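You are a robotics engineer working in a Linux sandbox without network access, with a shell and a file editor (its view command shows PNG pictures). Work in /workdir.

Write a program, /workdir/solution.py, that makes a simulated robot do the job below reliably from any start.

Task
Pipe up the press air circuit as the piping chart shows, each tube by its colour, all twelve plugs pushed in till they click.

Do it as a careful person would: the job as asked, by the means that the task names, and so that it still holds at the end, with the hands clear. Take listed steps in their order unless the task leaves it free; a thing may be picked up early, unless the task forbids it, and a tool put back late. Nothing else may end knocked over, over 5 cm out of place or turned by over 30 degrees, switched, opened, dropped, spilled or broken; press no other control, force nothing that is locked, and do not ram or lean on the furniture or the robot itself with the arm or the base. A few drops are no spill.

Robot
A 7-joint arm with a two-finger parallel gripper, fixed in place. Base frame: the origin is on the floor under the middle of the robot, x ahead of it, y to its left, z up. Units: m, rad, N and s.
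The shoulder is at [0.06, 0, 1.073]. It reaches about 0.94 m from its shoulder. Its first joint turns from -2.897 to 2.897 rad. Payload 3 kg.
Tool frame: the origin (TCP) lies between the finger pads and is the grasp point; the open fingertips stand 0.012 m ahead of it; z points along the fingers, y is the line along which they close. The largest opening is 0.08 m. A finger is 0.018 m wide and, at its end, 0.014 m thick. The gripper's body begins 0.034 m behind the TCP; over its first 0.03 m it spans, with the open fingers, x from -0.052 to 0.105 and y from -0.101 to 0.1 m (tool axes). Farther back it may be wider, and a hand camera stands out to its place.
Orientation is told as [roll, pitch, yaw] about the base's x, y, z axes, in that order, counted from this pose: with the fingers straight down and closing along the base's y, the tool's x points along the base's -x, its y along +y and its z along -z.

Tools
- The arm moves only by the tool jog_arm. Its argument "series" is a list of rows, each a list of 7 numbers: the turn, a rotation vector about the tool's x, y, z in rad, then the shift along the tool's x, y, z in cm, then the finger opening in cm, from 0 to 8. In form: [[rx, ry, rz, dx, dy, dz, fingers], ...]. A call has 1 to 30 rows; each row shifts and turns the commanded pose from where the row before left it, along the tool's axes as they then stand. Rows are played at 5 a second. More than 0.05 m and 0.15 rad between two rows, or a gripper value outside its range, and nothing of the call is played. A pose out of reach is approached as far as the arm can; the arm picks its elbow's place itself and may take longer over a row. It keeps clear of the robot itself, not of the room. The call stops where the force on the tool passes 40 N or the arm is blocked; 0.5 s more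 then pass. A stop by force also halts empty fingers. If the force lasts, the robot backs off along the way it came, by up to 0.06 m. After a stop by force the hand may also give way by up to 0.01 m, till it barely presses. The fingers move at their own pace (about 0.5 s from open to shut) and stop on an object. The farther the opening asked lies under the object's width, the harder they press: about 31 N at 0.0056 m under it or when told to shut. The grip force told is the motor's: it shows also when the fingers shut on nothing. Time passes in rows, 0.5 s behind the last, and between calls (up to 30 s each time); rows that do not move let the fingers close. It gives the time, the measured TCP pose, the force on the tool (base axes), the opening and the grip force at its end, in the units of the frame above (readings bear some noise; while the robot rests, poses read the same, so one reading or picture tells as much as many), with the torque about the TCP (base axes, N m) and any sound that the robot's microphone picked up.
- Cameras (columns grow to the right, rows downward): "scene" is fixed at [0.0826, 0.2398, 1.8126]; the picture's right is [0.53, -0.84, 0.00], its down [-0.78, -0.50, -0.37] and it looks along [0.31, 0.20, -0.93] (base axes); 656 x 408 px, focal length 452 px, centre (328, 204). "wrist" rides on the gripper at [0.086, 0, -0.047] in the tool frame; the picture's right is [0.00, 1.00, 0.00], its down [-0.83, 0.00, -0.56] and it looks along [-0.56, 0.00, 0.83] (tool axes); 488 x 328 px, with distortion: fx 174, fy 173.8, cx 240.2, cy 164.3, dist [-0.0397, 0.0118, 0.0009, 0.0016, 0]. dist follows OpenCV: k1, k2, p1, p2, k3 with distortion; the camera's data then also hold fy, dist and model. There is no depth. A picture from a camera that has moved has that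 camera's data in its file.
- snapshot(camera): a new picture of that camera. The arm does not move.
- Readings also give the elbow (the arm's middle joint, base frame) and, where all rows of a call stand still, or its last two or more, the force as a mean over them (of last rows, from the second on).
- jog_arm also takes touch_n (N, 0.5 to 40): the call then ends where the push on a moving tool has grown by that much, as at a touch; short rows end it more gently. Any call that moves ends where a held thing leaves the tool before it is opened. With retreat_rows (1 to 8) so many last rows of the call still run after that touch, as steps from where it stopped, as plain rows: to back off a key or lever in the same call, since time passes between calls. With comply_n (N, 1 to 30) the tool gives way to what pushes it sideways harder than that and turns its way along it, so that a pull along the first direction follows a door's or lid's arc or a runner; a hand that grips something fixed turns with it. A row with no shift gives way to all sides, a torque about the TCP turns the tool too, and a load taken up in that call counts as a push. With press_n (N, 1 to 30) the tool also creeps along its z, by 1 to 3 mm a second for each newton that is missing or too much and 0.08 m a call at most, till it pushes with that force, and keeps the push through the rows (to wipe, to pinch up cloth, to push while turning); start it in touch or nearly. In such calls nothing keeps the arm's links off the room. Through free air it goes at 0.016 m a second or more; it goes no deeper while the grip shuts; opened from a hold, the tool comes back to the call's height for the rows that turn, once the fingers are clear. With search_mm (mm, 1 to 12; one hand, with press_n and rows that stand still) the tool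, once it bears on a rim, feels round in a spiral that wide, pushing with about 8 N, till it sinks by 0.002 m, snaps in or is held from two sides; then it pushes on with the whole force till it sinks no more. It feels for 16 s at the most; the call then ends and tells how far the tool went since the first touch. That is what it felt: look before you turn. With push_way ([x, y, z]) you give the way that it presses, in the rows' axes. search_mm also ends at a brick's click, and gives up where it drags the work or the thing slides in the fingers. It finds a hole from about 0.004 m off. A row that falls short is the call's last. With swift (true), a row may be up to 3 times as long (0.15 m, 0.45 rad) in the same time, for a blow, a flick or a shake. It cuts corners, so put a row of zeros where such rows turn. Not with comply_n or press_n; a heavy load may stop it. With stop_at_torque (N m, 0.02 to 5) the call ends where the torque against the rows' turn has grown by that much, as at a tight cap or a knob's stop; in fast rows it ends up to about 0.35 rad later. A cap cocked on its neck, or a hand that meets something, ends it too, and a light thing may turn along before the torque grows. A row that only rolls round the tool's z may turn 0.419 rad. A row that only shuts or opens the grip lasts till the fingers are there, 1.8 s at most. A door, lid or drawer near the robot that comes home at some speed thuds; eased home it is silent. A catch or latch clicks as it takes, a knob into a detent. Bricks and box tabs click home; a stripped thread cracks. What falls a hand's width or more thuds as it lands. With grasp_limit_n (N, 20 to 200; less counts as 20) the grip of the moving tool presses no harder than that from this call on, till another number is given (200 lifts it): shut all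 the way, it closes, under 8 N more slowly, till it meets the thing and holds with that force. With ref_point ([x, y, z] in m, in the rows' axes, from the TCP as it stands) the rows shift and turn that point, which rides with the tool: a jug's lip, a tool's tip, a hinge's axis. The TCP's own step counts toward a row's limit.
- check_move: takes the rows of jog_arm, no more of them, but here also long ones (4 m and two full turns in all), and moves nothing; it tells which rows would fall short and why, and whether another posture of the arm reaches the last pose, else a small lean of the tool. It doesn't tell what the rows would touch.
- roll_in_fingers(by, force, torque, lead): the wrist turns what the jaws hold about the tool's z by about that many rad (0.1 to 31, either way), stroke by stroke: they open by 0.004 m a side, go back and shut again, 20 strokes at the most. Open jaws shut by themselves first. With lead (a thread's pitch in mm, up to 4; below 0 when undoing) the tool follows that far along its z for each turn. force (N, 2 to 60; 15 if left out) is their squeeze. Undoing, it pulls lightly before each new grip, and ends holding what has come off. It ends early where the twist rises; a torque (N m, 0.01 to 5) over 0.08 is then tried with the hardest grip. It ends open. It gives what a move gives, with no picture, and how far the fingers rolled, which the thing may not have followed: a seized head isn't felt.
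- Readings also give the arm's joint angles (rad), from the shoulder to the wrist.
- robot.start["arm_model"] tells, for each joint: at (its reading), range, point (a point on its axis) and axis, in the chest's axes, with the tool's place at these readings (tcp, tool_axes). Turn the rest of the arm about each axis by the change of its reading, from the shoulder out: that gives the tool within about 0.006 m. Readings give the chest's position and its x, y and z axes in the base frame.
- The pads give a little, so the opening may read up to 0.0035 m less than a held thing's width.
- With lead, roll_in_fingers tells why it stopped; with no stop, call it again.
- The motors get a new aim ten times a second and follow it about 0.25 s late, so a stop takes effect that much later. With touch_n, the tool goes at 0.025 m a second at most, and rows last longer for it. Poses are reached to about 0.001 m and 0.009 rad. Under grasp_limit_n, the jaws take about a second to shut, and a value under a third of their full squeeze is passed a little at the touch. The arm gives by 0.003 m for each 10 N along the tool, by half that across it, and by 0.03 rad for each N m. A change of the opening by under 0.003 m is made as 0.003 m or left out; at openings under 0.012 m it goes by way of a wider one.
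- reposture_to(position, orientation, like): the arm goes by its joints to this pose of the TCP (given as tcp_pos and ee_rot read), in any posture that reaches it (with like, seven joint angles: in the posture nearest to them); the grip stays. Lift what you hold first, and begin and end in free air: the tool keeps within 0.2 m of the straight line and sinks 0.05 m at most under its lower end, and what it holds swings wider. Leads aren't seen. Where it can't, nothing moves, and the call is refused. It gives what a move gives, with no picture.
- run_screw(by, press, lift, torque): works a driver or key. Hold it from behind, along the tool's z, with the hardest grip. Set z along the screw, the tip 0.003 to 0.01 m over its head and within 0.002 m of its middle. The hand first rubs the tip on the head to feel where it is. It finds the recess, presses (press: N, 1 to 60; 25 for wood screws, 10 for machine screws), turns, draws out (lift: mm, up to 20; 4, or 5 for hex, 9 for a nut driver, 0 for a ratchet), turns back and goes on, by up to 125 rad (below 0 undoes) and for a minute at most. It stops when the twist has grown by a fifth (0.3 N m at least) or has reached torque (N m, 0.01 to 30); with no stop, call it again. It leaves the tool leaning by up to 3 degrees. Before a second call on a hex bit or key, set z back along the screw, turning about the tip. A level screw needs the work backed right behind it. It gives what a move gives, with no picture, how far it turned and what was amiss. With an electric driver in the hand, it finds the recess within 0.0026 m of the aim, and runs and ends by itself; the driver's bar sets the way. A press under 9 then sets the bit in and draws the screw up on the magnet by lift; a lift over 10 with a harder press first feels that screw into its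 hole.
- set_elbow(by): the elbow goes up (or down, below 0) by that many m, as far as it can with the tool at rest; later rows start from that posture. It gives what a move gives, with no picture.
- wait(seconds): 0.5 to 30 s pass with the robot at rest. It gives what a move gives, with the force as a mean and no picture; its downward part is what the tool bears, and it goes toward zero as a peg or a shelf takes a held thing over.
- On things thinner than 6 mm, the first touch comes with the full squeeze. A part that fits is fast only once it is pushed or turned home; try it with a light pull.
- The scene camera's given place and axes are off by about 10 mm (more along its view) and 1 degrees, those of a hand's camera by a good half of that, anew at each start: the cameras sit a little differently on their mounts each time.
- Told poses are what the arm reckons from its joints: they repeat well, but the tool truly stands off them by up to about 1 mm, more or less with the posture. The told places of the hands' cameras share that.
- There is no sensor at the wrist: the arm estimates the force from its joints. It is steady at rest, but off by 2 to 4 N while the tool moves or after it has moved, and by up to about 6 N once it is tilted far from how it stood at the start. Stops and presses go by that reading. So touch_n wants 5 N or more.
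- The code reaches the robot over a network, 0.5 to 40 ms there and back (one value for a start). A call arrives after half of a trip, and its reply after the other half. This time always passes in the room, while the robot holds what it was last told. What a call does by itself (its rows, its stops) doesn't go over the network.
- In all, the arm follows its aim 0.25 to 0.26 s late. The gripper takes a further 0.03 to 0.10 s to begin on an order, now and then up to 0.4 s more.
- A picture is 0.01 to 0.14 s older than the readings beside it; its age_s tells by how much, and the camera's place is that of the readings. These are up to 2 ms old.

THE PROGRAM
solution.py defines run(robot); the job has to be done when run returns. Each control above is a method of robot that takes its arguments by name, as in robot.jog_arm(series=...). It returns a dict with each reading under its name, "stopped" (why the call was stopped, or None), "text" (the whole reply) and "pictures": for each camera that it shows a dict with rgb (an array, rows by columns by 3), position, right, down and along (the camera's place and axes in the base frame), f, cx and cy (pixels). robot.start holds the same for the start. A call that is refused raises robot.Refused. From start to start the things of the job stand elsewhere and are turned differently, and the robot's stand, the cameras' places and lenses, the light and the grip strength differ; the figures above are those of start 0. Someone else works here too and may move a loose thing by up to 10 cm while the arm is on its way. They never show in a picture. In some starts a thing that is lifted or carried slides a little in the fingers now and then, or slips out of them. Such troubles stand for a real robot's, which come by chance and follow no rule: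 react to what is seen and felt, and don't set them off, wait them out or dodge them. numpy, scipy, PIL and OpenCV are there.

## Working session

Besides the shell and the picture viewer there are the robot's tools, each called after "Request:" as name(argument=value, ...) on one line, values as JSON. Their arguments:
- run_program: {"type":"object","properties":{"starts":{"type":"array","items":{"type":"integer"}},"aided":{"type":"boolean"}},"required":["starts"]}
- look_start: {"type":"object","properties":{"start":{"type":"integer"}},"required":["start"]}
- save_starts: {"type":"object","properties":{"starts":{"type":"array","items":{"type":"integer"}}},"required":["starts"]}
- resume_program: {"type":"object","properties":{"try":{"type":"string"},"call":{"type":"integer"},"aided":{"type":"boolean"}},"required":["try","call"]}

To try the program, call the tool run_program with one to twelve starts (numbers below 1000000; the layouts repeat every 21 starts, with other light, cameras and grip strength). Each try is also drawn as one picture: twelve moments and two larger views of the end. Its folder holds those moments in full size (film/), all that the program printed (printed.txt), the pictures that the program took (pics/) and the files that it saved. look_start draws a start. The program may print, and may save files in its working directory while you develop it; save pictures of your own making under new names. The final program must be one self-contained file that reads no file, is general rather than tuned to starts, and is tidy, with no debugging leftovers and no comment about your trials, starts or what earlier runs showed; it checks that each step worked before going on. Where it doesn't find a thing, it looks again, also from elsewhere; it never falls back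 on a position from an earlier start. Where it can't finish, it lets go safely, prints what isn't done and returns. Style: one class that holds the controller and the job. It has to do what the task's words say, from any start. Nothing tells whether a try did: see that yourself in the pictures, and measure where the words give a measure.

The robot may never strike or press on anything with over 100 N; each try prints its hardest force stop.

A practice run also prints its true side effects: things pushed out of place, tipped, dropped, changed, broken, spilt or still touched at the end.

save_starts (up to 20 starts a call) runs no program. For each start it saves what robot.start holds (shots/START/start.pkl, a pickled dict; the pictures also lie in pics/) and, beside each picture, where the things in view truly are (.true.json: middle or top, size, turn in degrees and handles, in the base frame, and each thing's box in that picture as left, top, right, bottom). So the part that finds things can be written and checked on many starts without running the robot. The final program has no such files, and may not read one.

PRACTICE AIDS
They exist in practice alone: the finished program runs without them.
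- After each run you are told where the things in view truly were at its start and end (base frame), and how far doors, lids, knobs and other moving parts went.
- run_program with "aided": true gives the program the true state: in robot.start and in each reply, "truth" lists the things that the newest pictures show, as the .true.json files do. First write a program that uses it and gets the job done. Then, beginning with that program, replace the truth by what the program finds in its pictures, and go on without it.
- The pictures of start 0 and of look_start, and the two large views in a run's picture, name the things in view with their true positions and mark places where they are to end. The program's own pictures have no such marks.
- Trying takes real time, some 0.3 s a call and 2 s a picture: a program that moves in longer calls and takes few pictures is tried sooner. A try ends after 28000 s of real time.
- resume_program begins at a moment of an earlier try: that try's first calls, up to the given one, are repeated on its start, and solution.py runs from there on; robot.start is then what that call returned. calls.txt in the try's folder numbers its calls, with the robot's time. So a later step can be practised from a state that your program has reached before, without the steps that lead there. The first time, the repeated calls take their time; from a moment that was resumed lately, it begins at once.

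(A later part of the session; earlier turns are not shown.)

View /workdir/v/a.png

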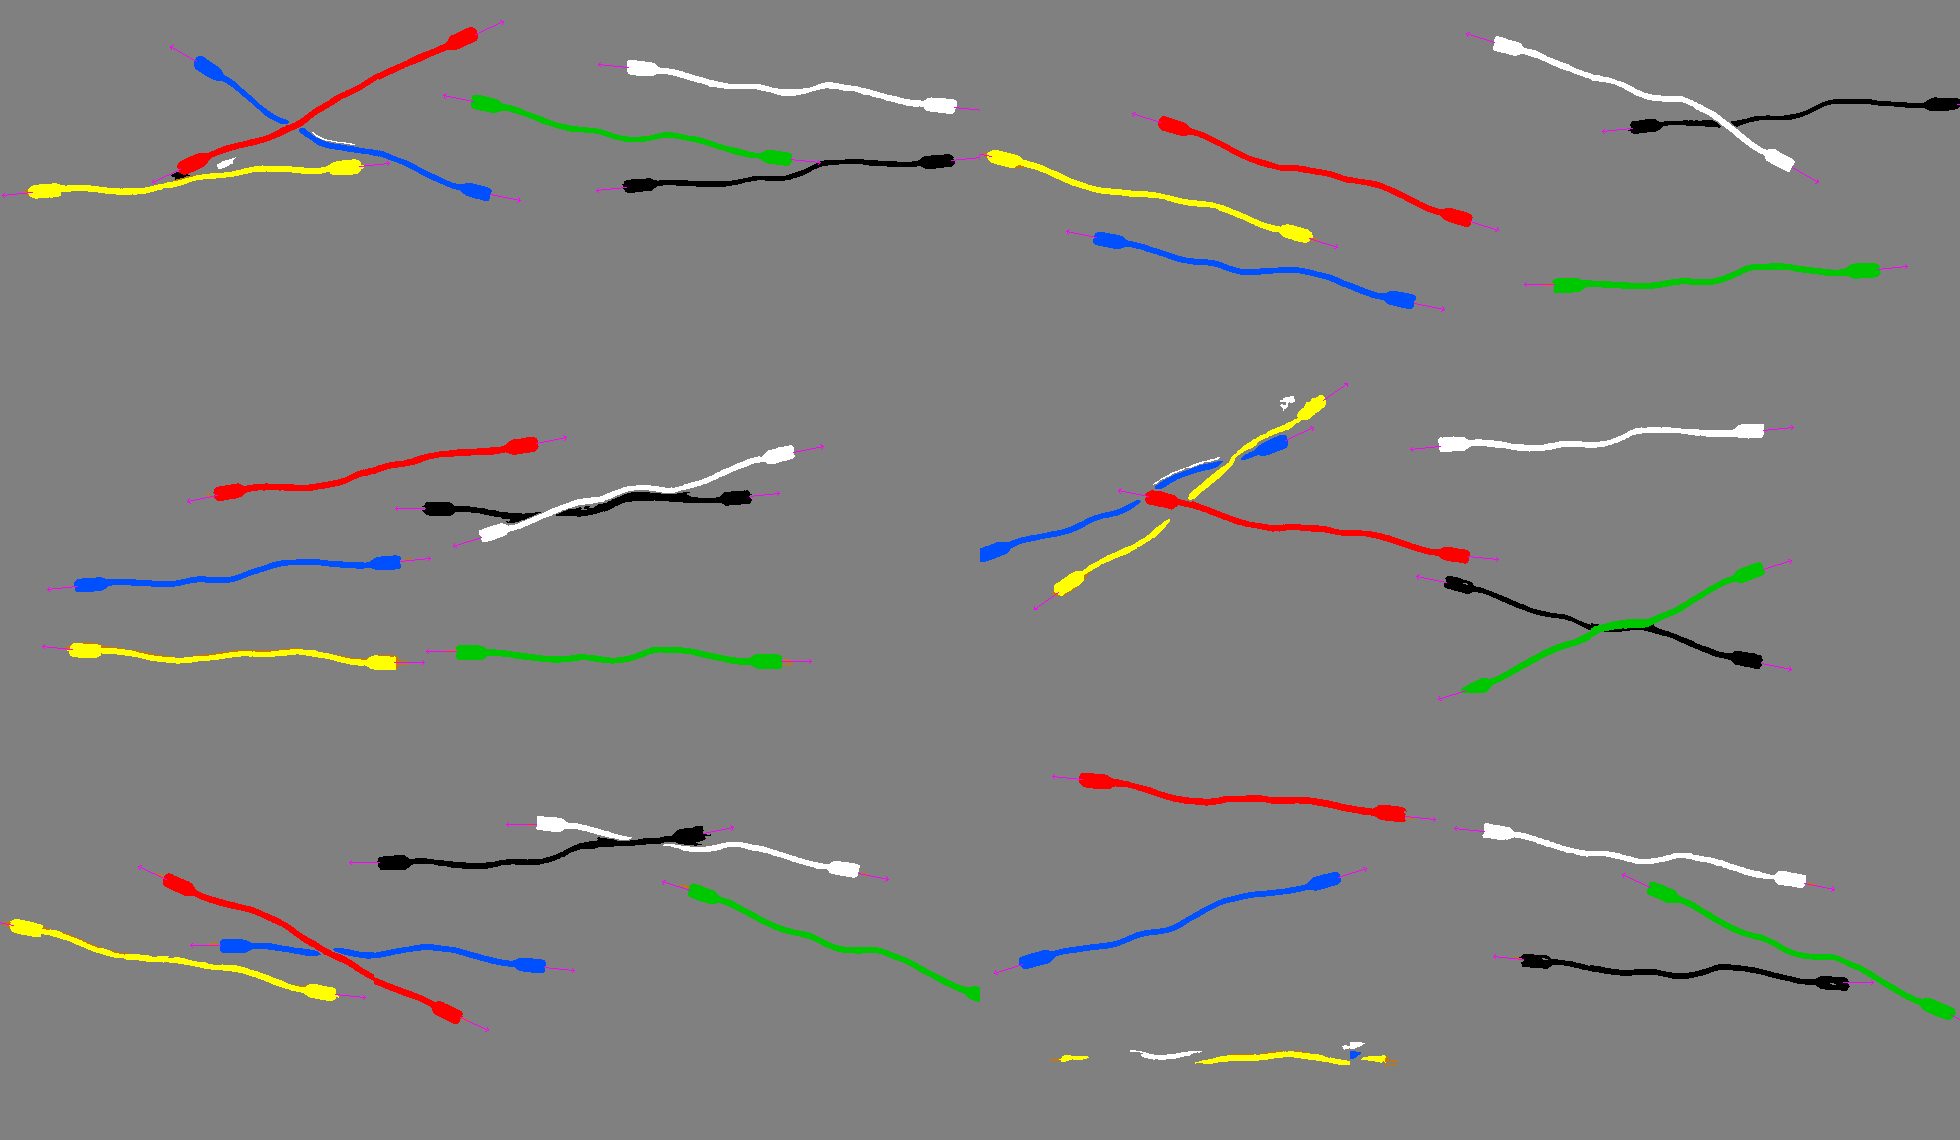

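```bash
cd /workdir && ls -la . dev runs && wc -l main.py && sed -n 1,400p main.py
```

```text
.:
total 88
drwxr-xr-x  8 agent agent  4096 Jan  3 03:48 .
drwxr-xr-x 22 root  root   4096 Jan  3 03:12 ..
drwxr-xr-x  3 agent agent  4096 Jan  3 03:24 dev
-rw-r--r--  1 agent agent 46148 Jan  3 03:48 main.py
drwxr-xr-x  2 agent agent  4096 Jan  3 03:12 pics
drwxr-xr-x 15 agent agent  4096 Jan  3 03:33 runs
drwxr-xr-x 22 agent agent  4096 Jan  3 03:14 shots
-rw-r--r--  1 agent agent  2216 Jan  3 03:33 solution.py
drwxr-xr-x  3 agent agent  4096 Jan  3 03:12 start0
-rw-r--r--  1 agent agent  1572 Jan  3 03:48 t.py
drwxr-xr-x  2 agent agent  4096 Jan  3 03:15 v

dev:
total 40
drwxr-xr-x 3 agent agent 4096 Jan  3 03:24 .
drwxr-xr-x 8 agent agent 4096 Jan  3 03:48 ..
drwxr-xr-x 2 agent agent 4096 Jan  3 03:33 __pycache__
-rw-r--r-- 1 agent agent 2752 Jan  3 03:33 base.py
-rw-r--r-- 1 agent agent 1195 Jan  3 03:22 cal.pkl
-rw-r--r-- 1 agent agent  282 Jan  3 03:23 cal10.pkl
-rw-r--r-- 1 agent agent  486 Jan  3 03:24 show.py
-rw-r--r-- 1 agent agent  794 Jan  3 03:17 util.py
-rw-r--r-- 1 agent agent 6413 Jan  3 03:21 vis.py

runs:
total 60
drwxr-xr-x 15 agent agent 4096 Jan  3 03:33 .
drwxr-xr-x  8 agent agent 4096 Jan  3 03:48 ..
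drwxr-xr-x  3 agent agent 4096 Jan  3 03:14 002_start1
drwxr-xr-x  4 agent agent 4096 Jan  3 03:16 003_start0
drwxr-xr-x  4 agent agent 4096 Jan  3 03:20 004_start0
drwxr-xr-x  4 agent agent 4096 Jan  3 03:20 004_start1
drwxr-xr-x  4 agent agent 4096 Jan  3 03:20 004_start13
drwxr-xr-x  4 agent agent 4096 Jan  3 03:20 004_start18
drwxr-xr-x  4 agent agent 4096 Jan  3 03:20 004_start4
drwxr-xr-x  4 agent agent 4096 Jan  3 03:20 004_start8
drwxr-xr-x  4 agent agent 4096 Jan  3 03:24 005_start10
drwxr-xr-x  4 agent agent 4096 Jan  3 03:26 006_start10
drwxr-xr-x  4 agent agent 4096 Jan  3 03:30 007_start10
drwxr-xr-x  4 agent agent 4096 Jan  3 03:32 008_start10
drwxr-xr-x  4 agent agent 4096 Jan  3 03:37 009_start10
908 main.py
"""Pipe up the press air circuit: six coloured tubes, twelve push-in plugs.

The work is planned in a bench frame: the origin lies on the table under the middle of the row of
ports, x points into the ports, y to the left along the row and z up. A pose of the hand is
[x, y, z, heading, tilt, roll]; at heading 0 and a positive tilt the fingers lean toward the ports.
"""
from types import SimpleNamespace

import cv2
import numpy as np
from scipy import ndimage
from scipy.optimize import least_squares
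from scipy.spatial import cKDTree
from scipy.spatial.transform import Rotation

COLOURS = ("red", "yellow", "blue", "green", "black", "white")
CHART = ("red", "yellow", "red", "yellow", "blue", "blue", "white", "white", "green", "black", "black", "green")

# The row of blocks; ports are listed from left to right.
BENCH_HEIGHT = 0.74
PORT_NAMES = ("ram cylinder DOWN", "ram cylinder UP", "ram valve A", "ram valve B", "ram valve P",
              "manifold RAM", "manifold TRAY", "tray valve P", "tray valve A", "tray valve B",
              "tray cylinder IN", "tray cylinder OUT")
PORT_Y = np.array([0.320, 0.260, 0.171, 0.135, 0.099, 0.021, -0.021, -0.099, -0.135, -0.171, -0.260, -0.320])
PORT_Z = 0.036
VALVE_Y = 0.135

# A plug, measured along its axis from the front of its sleeve.
PLUG_RADIUS = 0.007
SLEEVE_RINGS = ((0.0, PLUG_RADIUS), (-0.024, PLUG_RADIUS), (-0.029, 0.004))
STEM = 0.012
GRIP_BACK = 0.0155
TUBE_SPAN = 0.29

# The hand.
SHOULDER = np.array([0.06, 0.0, 1.073])
FINGERS_DOWN = np.diag([-1.0, 1.0, -1.0])
HAND_BOXES = (((-0.032, 0.032), (-0.102, 0.102), (-0.11, -0.034)),
              ((-0.052, -0.032), (-0.03, 0.03), (-0.11, -0.049)),
              ((0.068, 0.108), (-0.025, 0.025), (-0.075, -0.034)))
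HAND_POINTS = np.array([[x, y, z] for bx, by, bz in HAND_BOXES
                        for x in bx for y in np.linspace(*by, 5) for z in np.linspace(*bz, 4)])
FINGER_THICK = 0.014
WRIST_TURN = np.radians([-108.0, 198.0])
WORK_TILT = 0.33
JAW = 0.022
TRAVEL_Z = 0.12
HANG_Z = 0.30

UP = np.array([0.0, 0.0, 1.0])
Setback = RuntimeError


# ---------------------------------------------------------------- geometry

def direction(heading):
    return np.array([np.cos(heading), np.sin(heading), 0.0])


def sideways(heading):
    return direction(heading + np.pi / 2)


def turn_z(angle):
    return np.array([direction(angle), sideways(angle), UP]).T


def unwrap(angle, lowest):
    return (angle - lowest) % (2 * np.pi) + lowest


def hand_axes(pose):
    return Rotation.from_euler("ZXY", [pose[3], pose[5], -pose[4]]).as_matrix() @ FINGERS_DOWN


def hand_pose(point, heading, tilt, roll=0.0):
    return np.array([*point, heading, tilt, roll], float)


def shifted(pose, shift):
    return pose + np.r_[shift, 0.0, 0.0, 0.0]


def at_height(pose, z):
    return shifted(pose, (z - pose[2]) * UP)


def tip_depth(tilt):
    """How far the lowest edge of the fingertips lies under the TCP."""
    return 0.012 * np.cos(tilt) + 0.009 * abs(np.sin(tilt))


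def clears_blocks(pose):
    """Whether the hand's body stays off the blocks, their fittings and the chart behind them."""
    x, y, z = (pose[:3] + HAND_POINTS @ hand_axes(pose).T).T
    limit = np.where(z < 0.075, -0.005, np.where(z < 0.118, 0.012, 0.04 + 0.3 * z))
    return bool(np.all((x < limit) | (np.abs(y) > 0.40)))


def points_in_box(points, centre, heading, along, across):
    """How many of the points lie in a rectangle that is laid out along a heading."""
    rel = points - centre[:2]
    a, b = rel @ direction(heading)[:2], rel @ sideways(heading)[:2]
    return int(np.sum((a > along[0]) & (a < along[1]) & (np.abs(b) < across)))


# ---------------------------------------------------------------- pictures

def make_view(picture):
    u, _, vt = np.linalg.svd(np.array([picture["right"], picture["down"], picture["along"]], float).T)
    lens = np.array([[picture["f"], 0, picture["cx"]], [0, picture.get("fy", picture["f"]), picture["cy"]], [0, 0, 1.0]])
    return SimpleNamespace(rgb=picture["rgb"].astype(np.float32), lens=lens,
                           dist=np.array(picture.get("dist", np.zeros(5)), float),
                           told_axes=u @ vt, told_place=np.array(picture["position"], float),
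                           last_row=picture["rgb"].shape[0] - 1)


def place_view(view, origin, yaw, mount):
    """Express the camera in the bench frame, corrected by how it sits on its mount."""
    back = turn_z(-yaw)
    view.axes = back @ view.told_axes @ cv2.Rodrigues(np.array(mount[:3]))[0]
    view.place = back @ (view.told_place + view.told_axes @ mount[3:] - origin)
    return view


def project(view, points):
    q = (points - view.place) @ view.axes
    x, y = np.moveaxis(np.clip(q[..., :2] / np.maximum(q[..., 2:], 1e-4), -2.5, 2.5), -1, 0)
    k1, k2, p1, p2, k3 = view.dist
    r2 = x * x + y * y
    gain = 1 + r2 * (k1 + r2 * (k2 + r2 * k3))
    bent = np.stack([x * gain + 2 * p1 * x * y + p2 * (r2 + 2 * x * x),
                     y * gain + p1 * (r2 + 2 * y * y) + 2 * p2 * x * y], -1)
    return bent * np.diag(view.lens)[:2] + view.lens[:2, 2]


def cast(view, pixels, axis, value):
    """Where the rays through the pixels meet the plane on which one coordinate has that value."""
    flat = cv2.undistortPoints(np.array(pixels, float).reshape(-1, 1, 2), view.lens, view.dist).reshape(-1, 2)
    rays = np.c_[flat, np.ones(len(flat))] @ view.axes.T
    return view.place + rays * ((value - view.place[axis]) / rays[:, axis])[:, None]


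def sample(view, points):
    """The colours seen at a grid of points, and which of them show in the picture short of the fingers."""
    u, v = np.moveaxis(project(view, points).astype(np.float32), -1, 0)
    seen = (u >= 0) & (u <= view.rgb.shape[1] - 1) & (v >= 0) & (v <= view.last_row)
    return cv2.remap(view.rgb, u, v, cv2.INTER_LINEAR), seen


def level_grid(xs, ys, z, cell):
    x, y = np.meshgrid(np.arange(*xs, cell), np.arange(*ys, cell), indexing="ij")
    return np.stack([x, y, np.full_like(x, z)], -1)


def block_masks(rgb):
    """Pixels painted like the blue valve, the red manifold and the green valve."""
    r, g, b = np.moveaxis(rgb + 8, -1, 0)
    return (b > 1.25 * r) & (b > 1.1 * g), (r > 1.8 * g) & (r > 1.8 * b), (g > 1.15 * r) & (g > 1.12 * b)


def spot_row(view, shoulder):
    """A rough place and heading of the row, from its three coloured blocks; None if they don't show."""
    cell = 0.005
    grid = level_grid((shoulder[0] - 1.1, shoulder[0] + 1.1), (shoulder[1] - 1.1, shoulder[1] + 1.1), 0.055, cell)
    blue, red, green = (cv2.blur(m.astype(np.float32), (9, 9)) for m in block_masks(sample(view, grid)[0]))
    cells = np.argwhere((red > 0.2) & (np.linalg.norm(grid[..., :2] - shoulder[:2], axis=2) < 0.92))
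    best = (0.45, None)
    for heading in np.radians(np.arange(0, 360, 3)) if len(cells) else ():
        def share(paint, x, y):
            step = (x * direction(heading) + y * sideways(heading))[:2] / cell
            return ndimage.map_coordinates(paint, (cells + step).T, order=1)
        score = np.cbrt(share(red, 0, 0) * np.prod(
            [sum(share(paint, 0, side * VALVE_Y + dy) for dy in (-0.03, 0, 0.03)) / 3
             * (1 - share(paint, -0.09, side * VALVE_Y)) for paint, side in ((blue, 1), (green, -1))], 0))
        if score.max() > best[0]:
            best = (score.max(), (grid[tuple(cells[score.argmax()])] * [1, 1, 0] - 0.02 * direction(heading), heading))
    return best[1]


def find_rings(view, span):
    """The pixels at the middles of the brass port rings, sought on the plane of the blocks' faces."""
    cell = 0.0005
    y, z = np.meshgrid(np.arange(-0.42, 0.42, cell), np.arange(PORT_Z - span, PORT_Z + span, cell))
    r, g, b = cv2.split(sample(view, np.stack([np.zeros_like(y), y, z], -1))[0])
    brass = np.clip((np.minimum(r, 1.4 * g) - 1.25 * b) / (r + 15), 0, 0.5)
    dx, dy = np.meshgrid(np.arange(-24, 25), np.arange(-24, 25))
    radius = np.hypot(dx, dy) * cell

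    def band_mean(image, inner, outer):
        band = ((radius >= inner) & (radius <= outer)).astype(np.float32)
        return cv2.filter2D(image, -1, band / band.sum())

    score = (np.clip(band_mean(brass, 0.0045, 0.007) - band_mean(brass, 0.0095, 0.012), 0, 1)
             * np.clip(1 - band_mean(r, 0, 0.0022) / (band_mean(r, 0.0045, 0.007) + 1), 0, 1))
    rim = (radius > 0.0048) & (radius < 0.006)
    found = []
    for row, col in np.argwhere((score == ndimage.maximum_filter(score, 25)) & (score > 0.015)):
        middle = np.array([col, row], float)
        for _ in range(6):
            patch = cv2.getRectSubPix(r, radius.shape, tuple(middle))
            dark = np.clip(0.85 * np.median(patch[rim]) - patch, 0, None) * (radius < 0.005)
            middle += np.array([np.sum(dark * dx), np.sum(dark * dy)]) / (dark.sum() + 1e-6)
        around = cv2.getRectSubPix(brass, radius.shape, tuple(middle))[rim]
        if np.hypot(*(middle - [col, row])) < 4 and np.percentile(around, 10) > 0.4 * np.median(around):
            found.append((score[row, col], 0.0, y[0, 0] + middle[0] * cell, z[0, 0] + middle[1] * cell))
    if len(found) < 3:
        return np.zeros((0, 2))
    found = np.array(found)
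    return project(view, found[found[:, 0] > 0.35 * np.sort(found[:, 0])[-3], 1:])


def match_row(view):
    """The middle and heading of the row from the pattern of its rings; None if too few of them fit."""
    pixels = find_rings(view, 0.07)
    if len(pixels) < 8:
        return None
    rings = cast(view, pixels, 2, PORT_Z)[:, :2] @ [1, 1j]
    first, second = np.triu_indices(len(PORT_Y), 3)
    best = (7.0, None)
    for p in rings:
        for q in rings:
            for a, scale in zip(first, (p - q) / (PORT_Y[first] - PORT_Y[second])):
                if abs(abs(scale) - 1) < 0.08 and abs(np.angle(scale / 1j)) < 0.35:
                    middle = p - scale * PORT_Y[a]
                    miss = np.abs((middle + scale * PORT_Y)[:, None] - rings).min(1)
                    score = np.clip(1 - (miss / 0.008) ** 2, 0, 1).sum()
                    if score > best[0]:
                        best = (score, (np.array([middle.real, middle.imag, 0.0]), np.angle(scale / 1j)))
    return best[1]


def tube_masks(view, grid, edge):
    """For each colour, the cells of a level grid that show it, judged against the table round them."""
    rgb, seen = sample(view, grid)
    behind = view.place[0] + (grid[..., 0] - view.place[0]) * view.place[2] / (view.place[2] - grid[..., 2])
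    seen &= behind < -0.002
    table = seen & (behind > edge + 0.004)
    step = max(1, round(0.004 / (grid[1, 0, 0] - grid[0, 0, 0])))
    if not table[::step, ::step].any():
        return {name: np.zeros_like(seen) for name in (*COLOURS, "brass")}
    nearest = ndimage.distance_transform_edt(~table[::step, ::step], return_distances=False, return_indices=True)
    ground = ndimage.median_filter(rgb[::step, ::step][tuple(nearest)], (13, 13, 1), mode="mirror")
    ground = cv2.resize(cv2.blur(ground, (3, 3)), rgb.shape[1::-1])
    r, g, b = np.moveaxis(np.log((rgb + 6) / (ground + 6)), -1, 0)
    warm, cool, light = r - g, b - g, (r + g + b) / 3
    gold = (cool < -0.42) & (np.abs(warm) < 0.45)
    masks = {"red": (warm > 0.36) & (cool > -0.35), "blue": (cool - warm > 0.55) & (cool > 0.17),
             "green": (warm < -0.28) & (cool < 0.1), "yellow": gold & (g > -0.22) & (warm < 0.16)}
    masks["brass"] = gold & ~masks["yellow"]
    plain = table & ~np.any(list(masks.values()), 0)
    masks["black"] = plain & (light < -0.58)
    masks["white"] = plain & (cool - 0.5 * warm > 0.10) & (light > -0.02 + 0.5 * np.maximum(cool - warm - 0.35, 0))
    return {name: mask & seen for name, mask in masks.items()}


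def drop_specks(mask, least):
    _, labels, stats, _ = cv2.connectedComponentsWithStats(mask.astype(np.uint8))
    return mask & (stats[:, cv2.CC_STAT_AREA] >= least)[labels]


def find_plugs(mask, brass, grid):
    """The sleeves in one colour's mask, best first, each as the place of its front and its heading."""
    cell = grid[1, 0, 0] - grid[0, 0, 0]
    soft, gold = (ndimage.gaussian_filter(m.astype(np.float32), 0.001 / cell) for m in (mask, brass))
    thick = ndimage.gaussian_filter(soft, 0.004 / cell)
    headings = np.radians(np.arange(0, 360, 6))
    nudges = level_grid((-0.006, 0.0061), (-0.006, 0.0061), 0, 0.001)[..., :2].reshape(-1, 2) @ [1, 1j]
    plugs = []
    for peak in np.argwhere((thick == ndimage.maximum_filter(thick, round(0.025 / cell))) & (thick > 0.68)):
        middles = grid[tuple(peak)][:2] @ [1, 1j] + nudges

        def share(image, alongs, acrosses):
            spots = np.add.outer(np.array(alongs), 1j * np.array(acrosses)).ravel() / 1000
            at = middles[:, None, None] + np.exp(1j * headings)[:, None] * spots - grid[0, 0, :2] @ [1, 1j]
            return ndimage.map_coordinates(image, [at.real / cell, at.imag / cell], order=1).mean(-1)

        score = (share(soft, (-10, -5, 0, 5, 10), (-4.5, 0, 4.5)) - share(soft, (-10, -5, 0, 5, 10), (-10, 10))
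                 - 0.4 * share(soft, (15, -20), (-5.5, 5.5)) - 0.3 * share(soft, (28, 32), (-3, 0, 3))
                 + 0.3 * share(soft, (-17, -22, -28), (0,)) + 0.2 * share(gold, (16, 20), (0,)))
        i, j = np.unravel_index(score.argmax(), score.shape)
        front = np.array([middles[i].real, middles[i].imag, PLUG_RADIUS]) + 0.012 * direction(headings[j])
        if score.max() > 0.8 and all(np.linalg.norm(front - p.front) > 0.012 for p in plugs):
            plugs.append(SimpleNamespace(front=front, heading=headings[j], pitch=0.0, score=score.max()))
    return sorted(plugs, key=lambda p: -p.score)


def plug_axis(plug):
    return np.cos(plug.pitch) * direction(plug.heading) + np.sin(plug.pitch) * UP


def grip_point(plug):
    return plug.front - GRIP_BACK * plug_axis(plug)


def fit_plug(plug, outlines):
    """Fit the sleeve's pose to its outlines, each given as a camera's place and points on the level plane."""
    angles = np.linspace(0, 2 * np.pi, 20, endpoint=False)[:, None]

    def posed(x):
        return SimpleNamespace(front=x[:3], heading=x[3], pitch=x[4])

    def gaps(x, eye, points):
        axis, side = plug_axis(posed(x)), sideways(x[3])
        circle = np.cos(angles) * side + np.sin(angles) * np.cross(axis, side)
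        body = np.vstack([x[:3] + along * axis + radius * circle for along, radius in SLEEVE_RINGS])
        flat = (eye + (body - eye) * (eye[2] - PLUG_RADIUS) / (eye[2] - body[:, 2:]))[:, :2] @ [1, 1j]
        hull = flat[cv2.convexHull(np.float32(np.c_[flat.real, flat.imag] * 1000), returnPoints=False).ravel()]
        edges = np.roll(hull, -1) - hull
        return (-((points @ [1, 1j])[:, None] - hull) / (edges / np.abs(edges))).imag.max(1) * 1000 - x[5] * 1000

    x = np.r_[plug.front, plug.heading, plug.pitch, 0.0]
    for gate in (5.0, 2.5, 1.5):
        near = [(eye, points[np.abs(gaps(x, eye, points)) < gate]) for eye, points in outlines]
        if min(len(points) for _, points in near) < 60:
            return None
        x = least_squares(lambda x: np.concatenate([gaps(x, *o) for o in near] + [[5 * x[4], 2000 * x[5]]]), x,
                          loss="cauchy", f_scale=gate / 4, x_scale=[1, 1, 1, 50, 50, 1], diff_step=None).x
    fitted = posed(x)
    fitted.cover = min(np.sum(np.abs(gaps(x, *o)) < 0.7) for o in outlines)
    fitted.bias = x[5]
    return fitted


# ---------------------------------------------------------------- controller and job

class PressPiping:
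    """Drives the arm and does the job."""

    def __init__(self, robot):
        self.robot = robot
        self.reading = robot.start
        self.origin, self.yaw = BENCH_HEIGHT * UP, 0.0
        self.mount = np.zeros(6)
        self.opening = 0.08
        self.aim = self.pose()
        self.clicked = False
        self.edge = -0.32
        self.piping = CHART
        self.seated = set()
        self.tubes = {}
        self.failed_spots = []
        self.hole_offsets = []

    # -- the arm

    def shoulder(self):
        return turn_z(-self.yaw) @ (SHOULDER - self.origin)

    def bearing(self, point):
        rel = point[:2] - self.shoulder()[:2]
        return np.arctan2(rel[1], rel[0])

    def pose(self):
        """The measured pose; the last joint tells which whole turn its heading is in."""
        back = turn_z(-self.yaw)
        point = back @ (np.array(self.reading["tcp_pos"]) - self.origin)
        heading, roll, lean = Rotation.from_matrix(
            back @ Rotation.from_euler("xyz", self.reading["ee_rot"]).as_matrix()).as_euler("ZXY")
        return hand_pose(point, unwrap(heading, self.bearing(point) - self.reading["joint angles"][6] - np.pi), -lean, roll)

    def wrist_heading(self, point, heading):
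        return unwrap(heading, self.bearing(point) + WRIST_TURN.mean() - np.pi)

    def reaches(self, pose):
        fingers = hand_axes(pose)[:, 2]
        wrist = pose[:3] - 0.207 * fingers - self.shoulder()
        stretch = np.hypot(wrist @ fingers, np.linalg.norm(np.cross(wrist, fingers)) - 0.088)
        return 0.25 < stretch < 0.695 and WRIST_TURN[0] < pose[3] - self.bearing(pose) < WRIST_TURN[1]

    def play(self, poses, step=0.045, **options):
        """Lead the commanded pose through the poses; returns why the arm stopped, if it did."""
        rows = []
        for goal in poses:
            start, change = self.aim, goal - self.aim
            count = max(1, int(np.ceil(max(np.linalg.norm(change[:3]) / step, np.linalg.norm(change[3:]) / 0.125))))
            for i in range(1, count + 1):
                axes, following = hand_axes(self.aim), start + change * i / count
                turn = Rotation.from_matrix(axes.T @ hand_axes(following)).as_rotvec()
                rows.append(np.r_[turn, 100 * axes.T @ (following - self.aim)[:3], 100 * self.opening].tolist())
                self.aim = following
        for i in range(0, len(rows), 30):
            self.reading = self.robot.jog_arm(series=rows[i:i + 30], **options)
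            self.clicked |= any(word in str(self.reading.get("heard")) for word in ("snap", "click"))
            if self.reading["stopped"]:
                self.aim = self.pose()
                return self.reading["stopped"]
        return None

    def move(self, *poses, step=0.045):
        """Go through free air and make sure of having arrived."""
        self.aim = self.pose()
        stopped = self.play(poses, step)
        miss = self.pose() - poses[-1]
        if stopped or np.linalg.norm(miss[:3]) > 0.008 or np.abs(miss[3:]).max() > 0.06:
            raise Setback(stopped or "the arm did not get there")

    def travel(self, goal):
        """Go up, across above everything on the table, round the robot's own column, and down."""
        start = self.pose()
```

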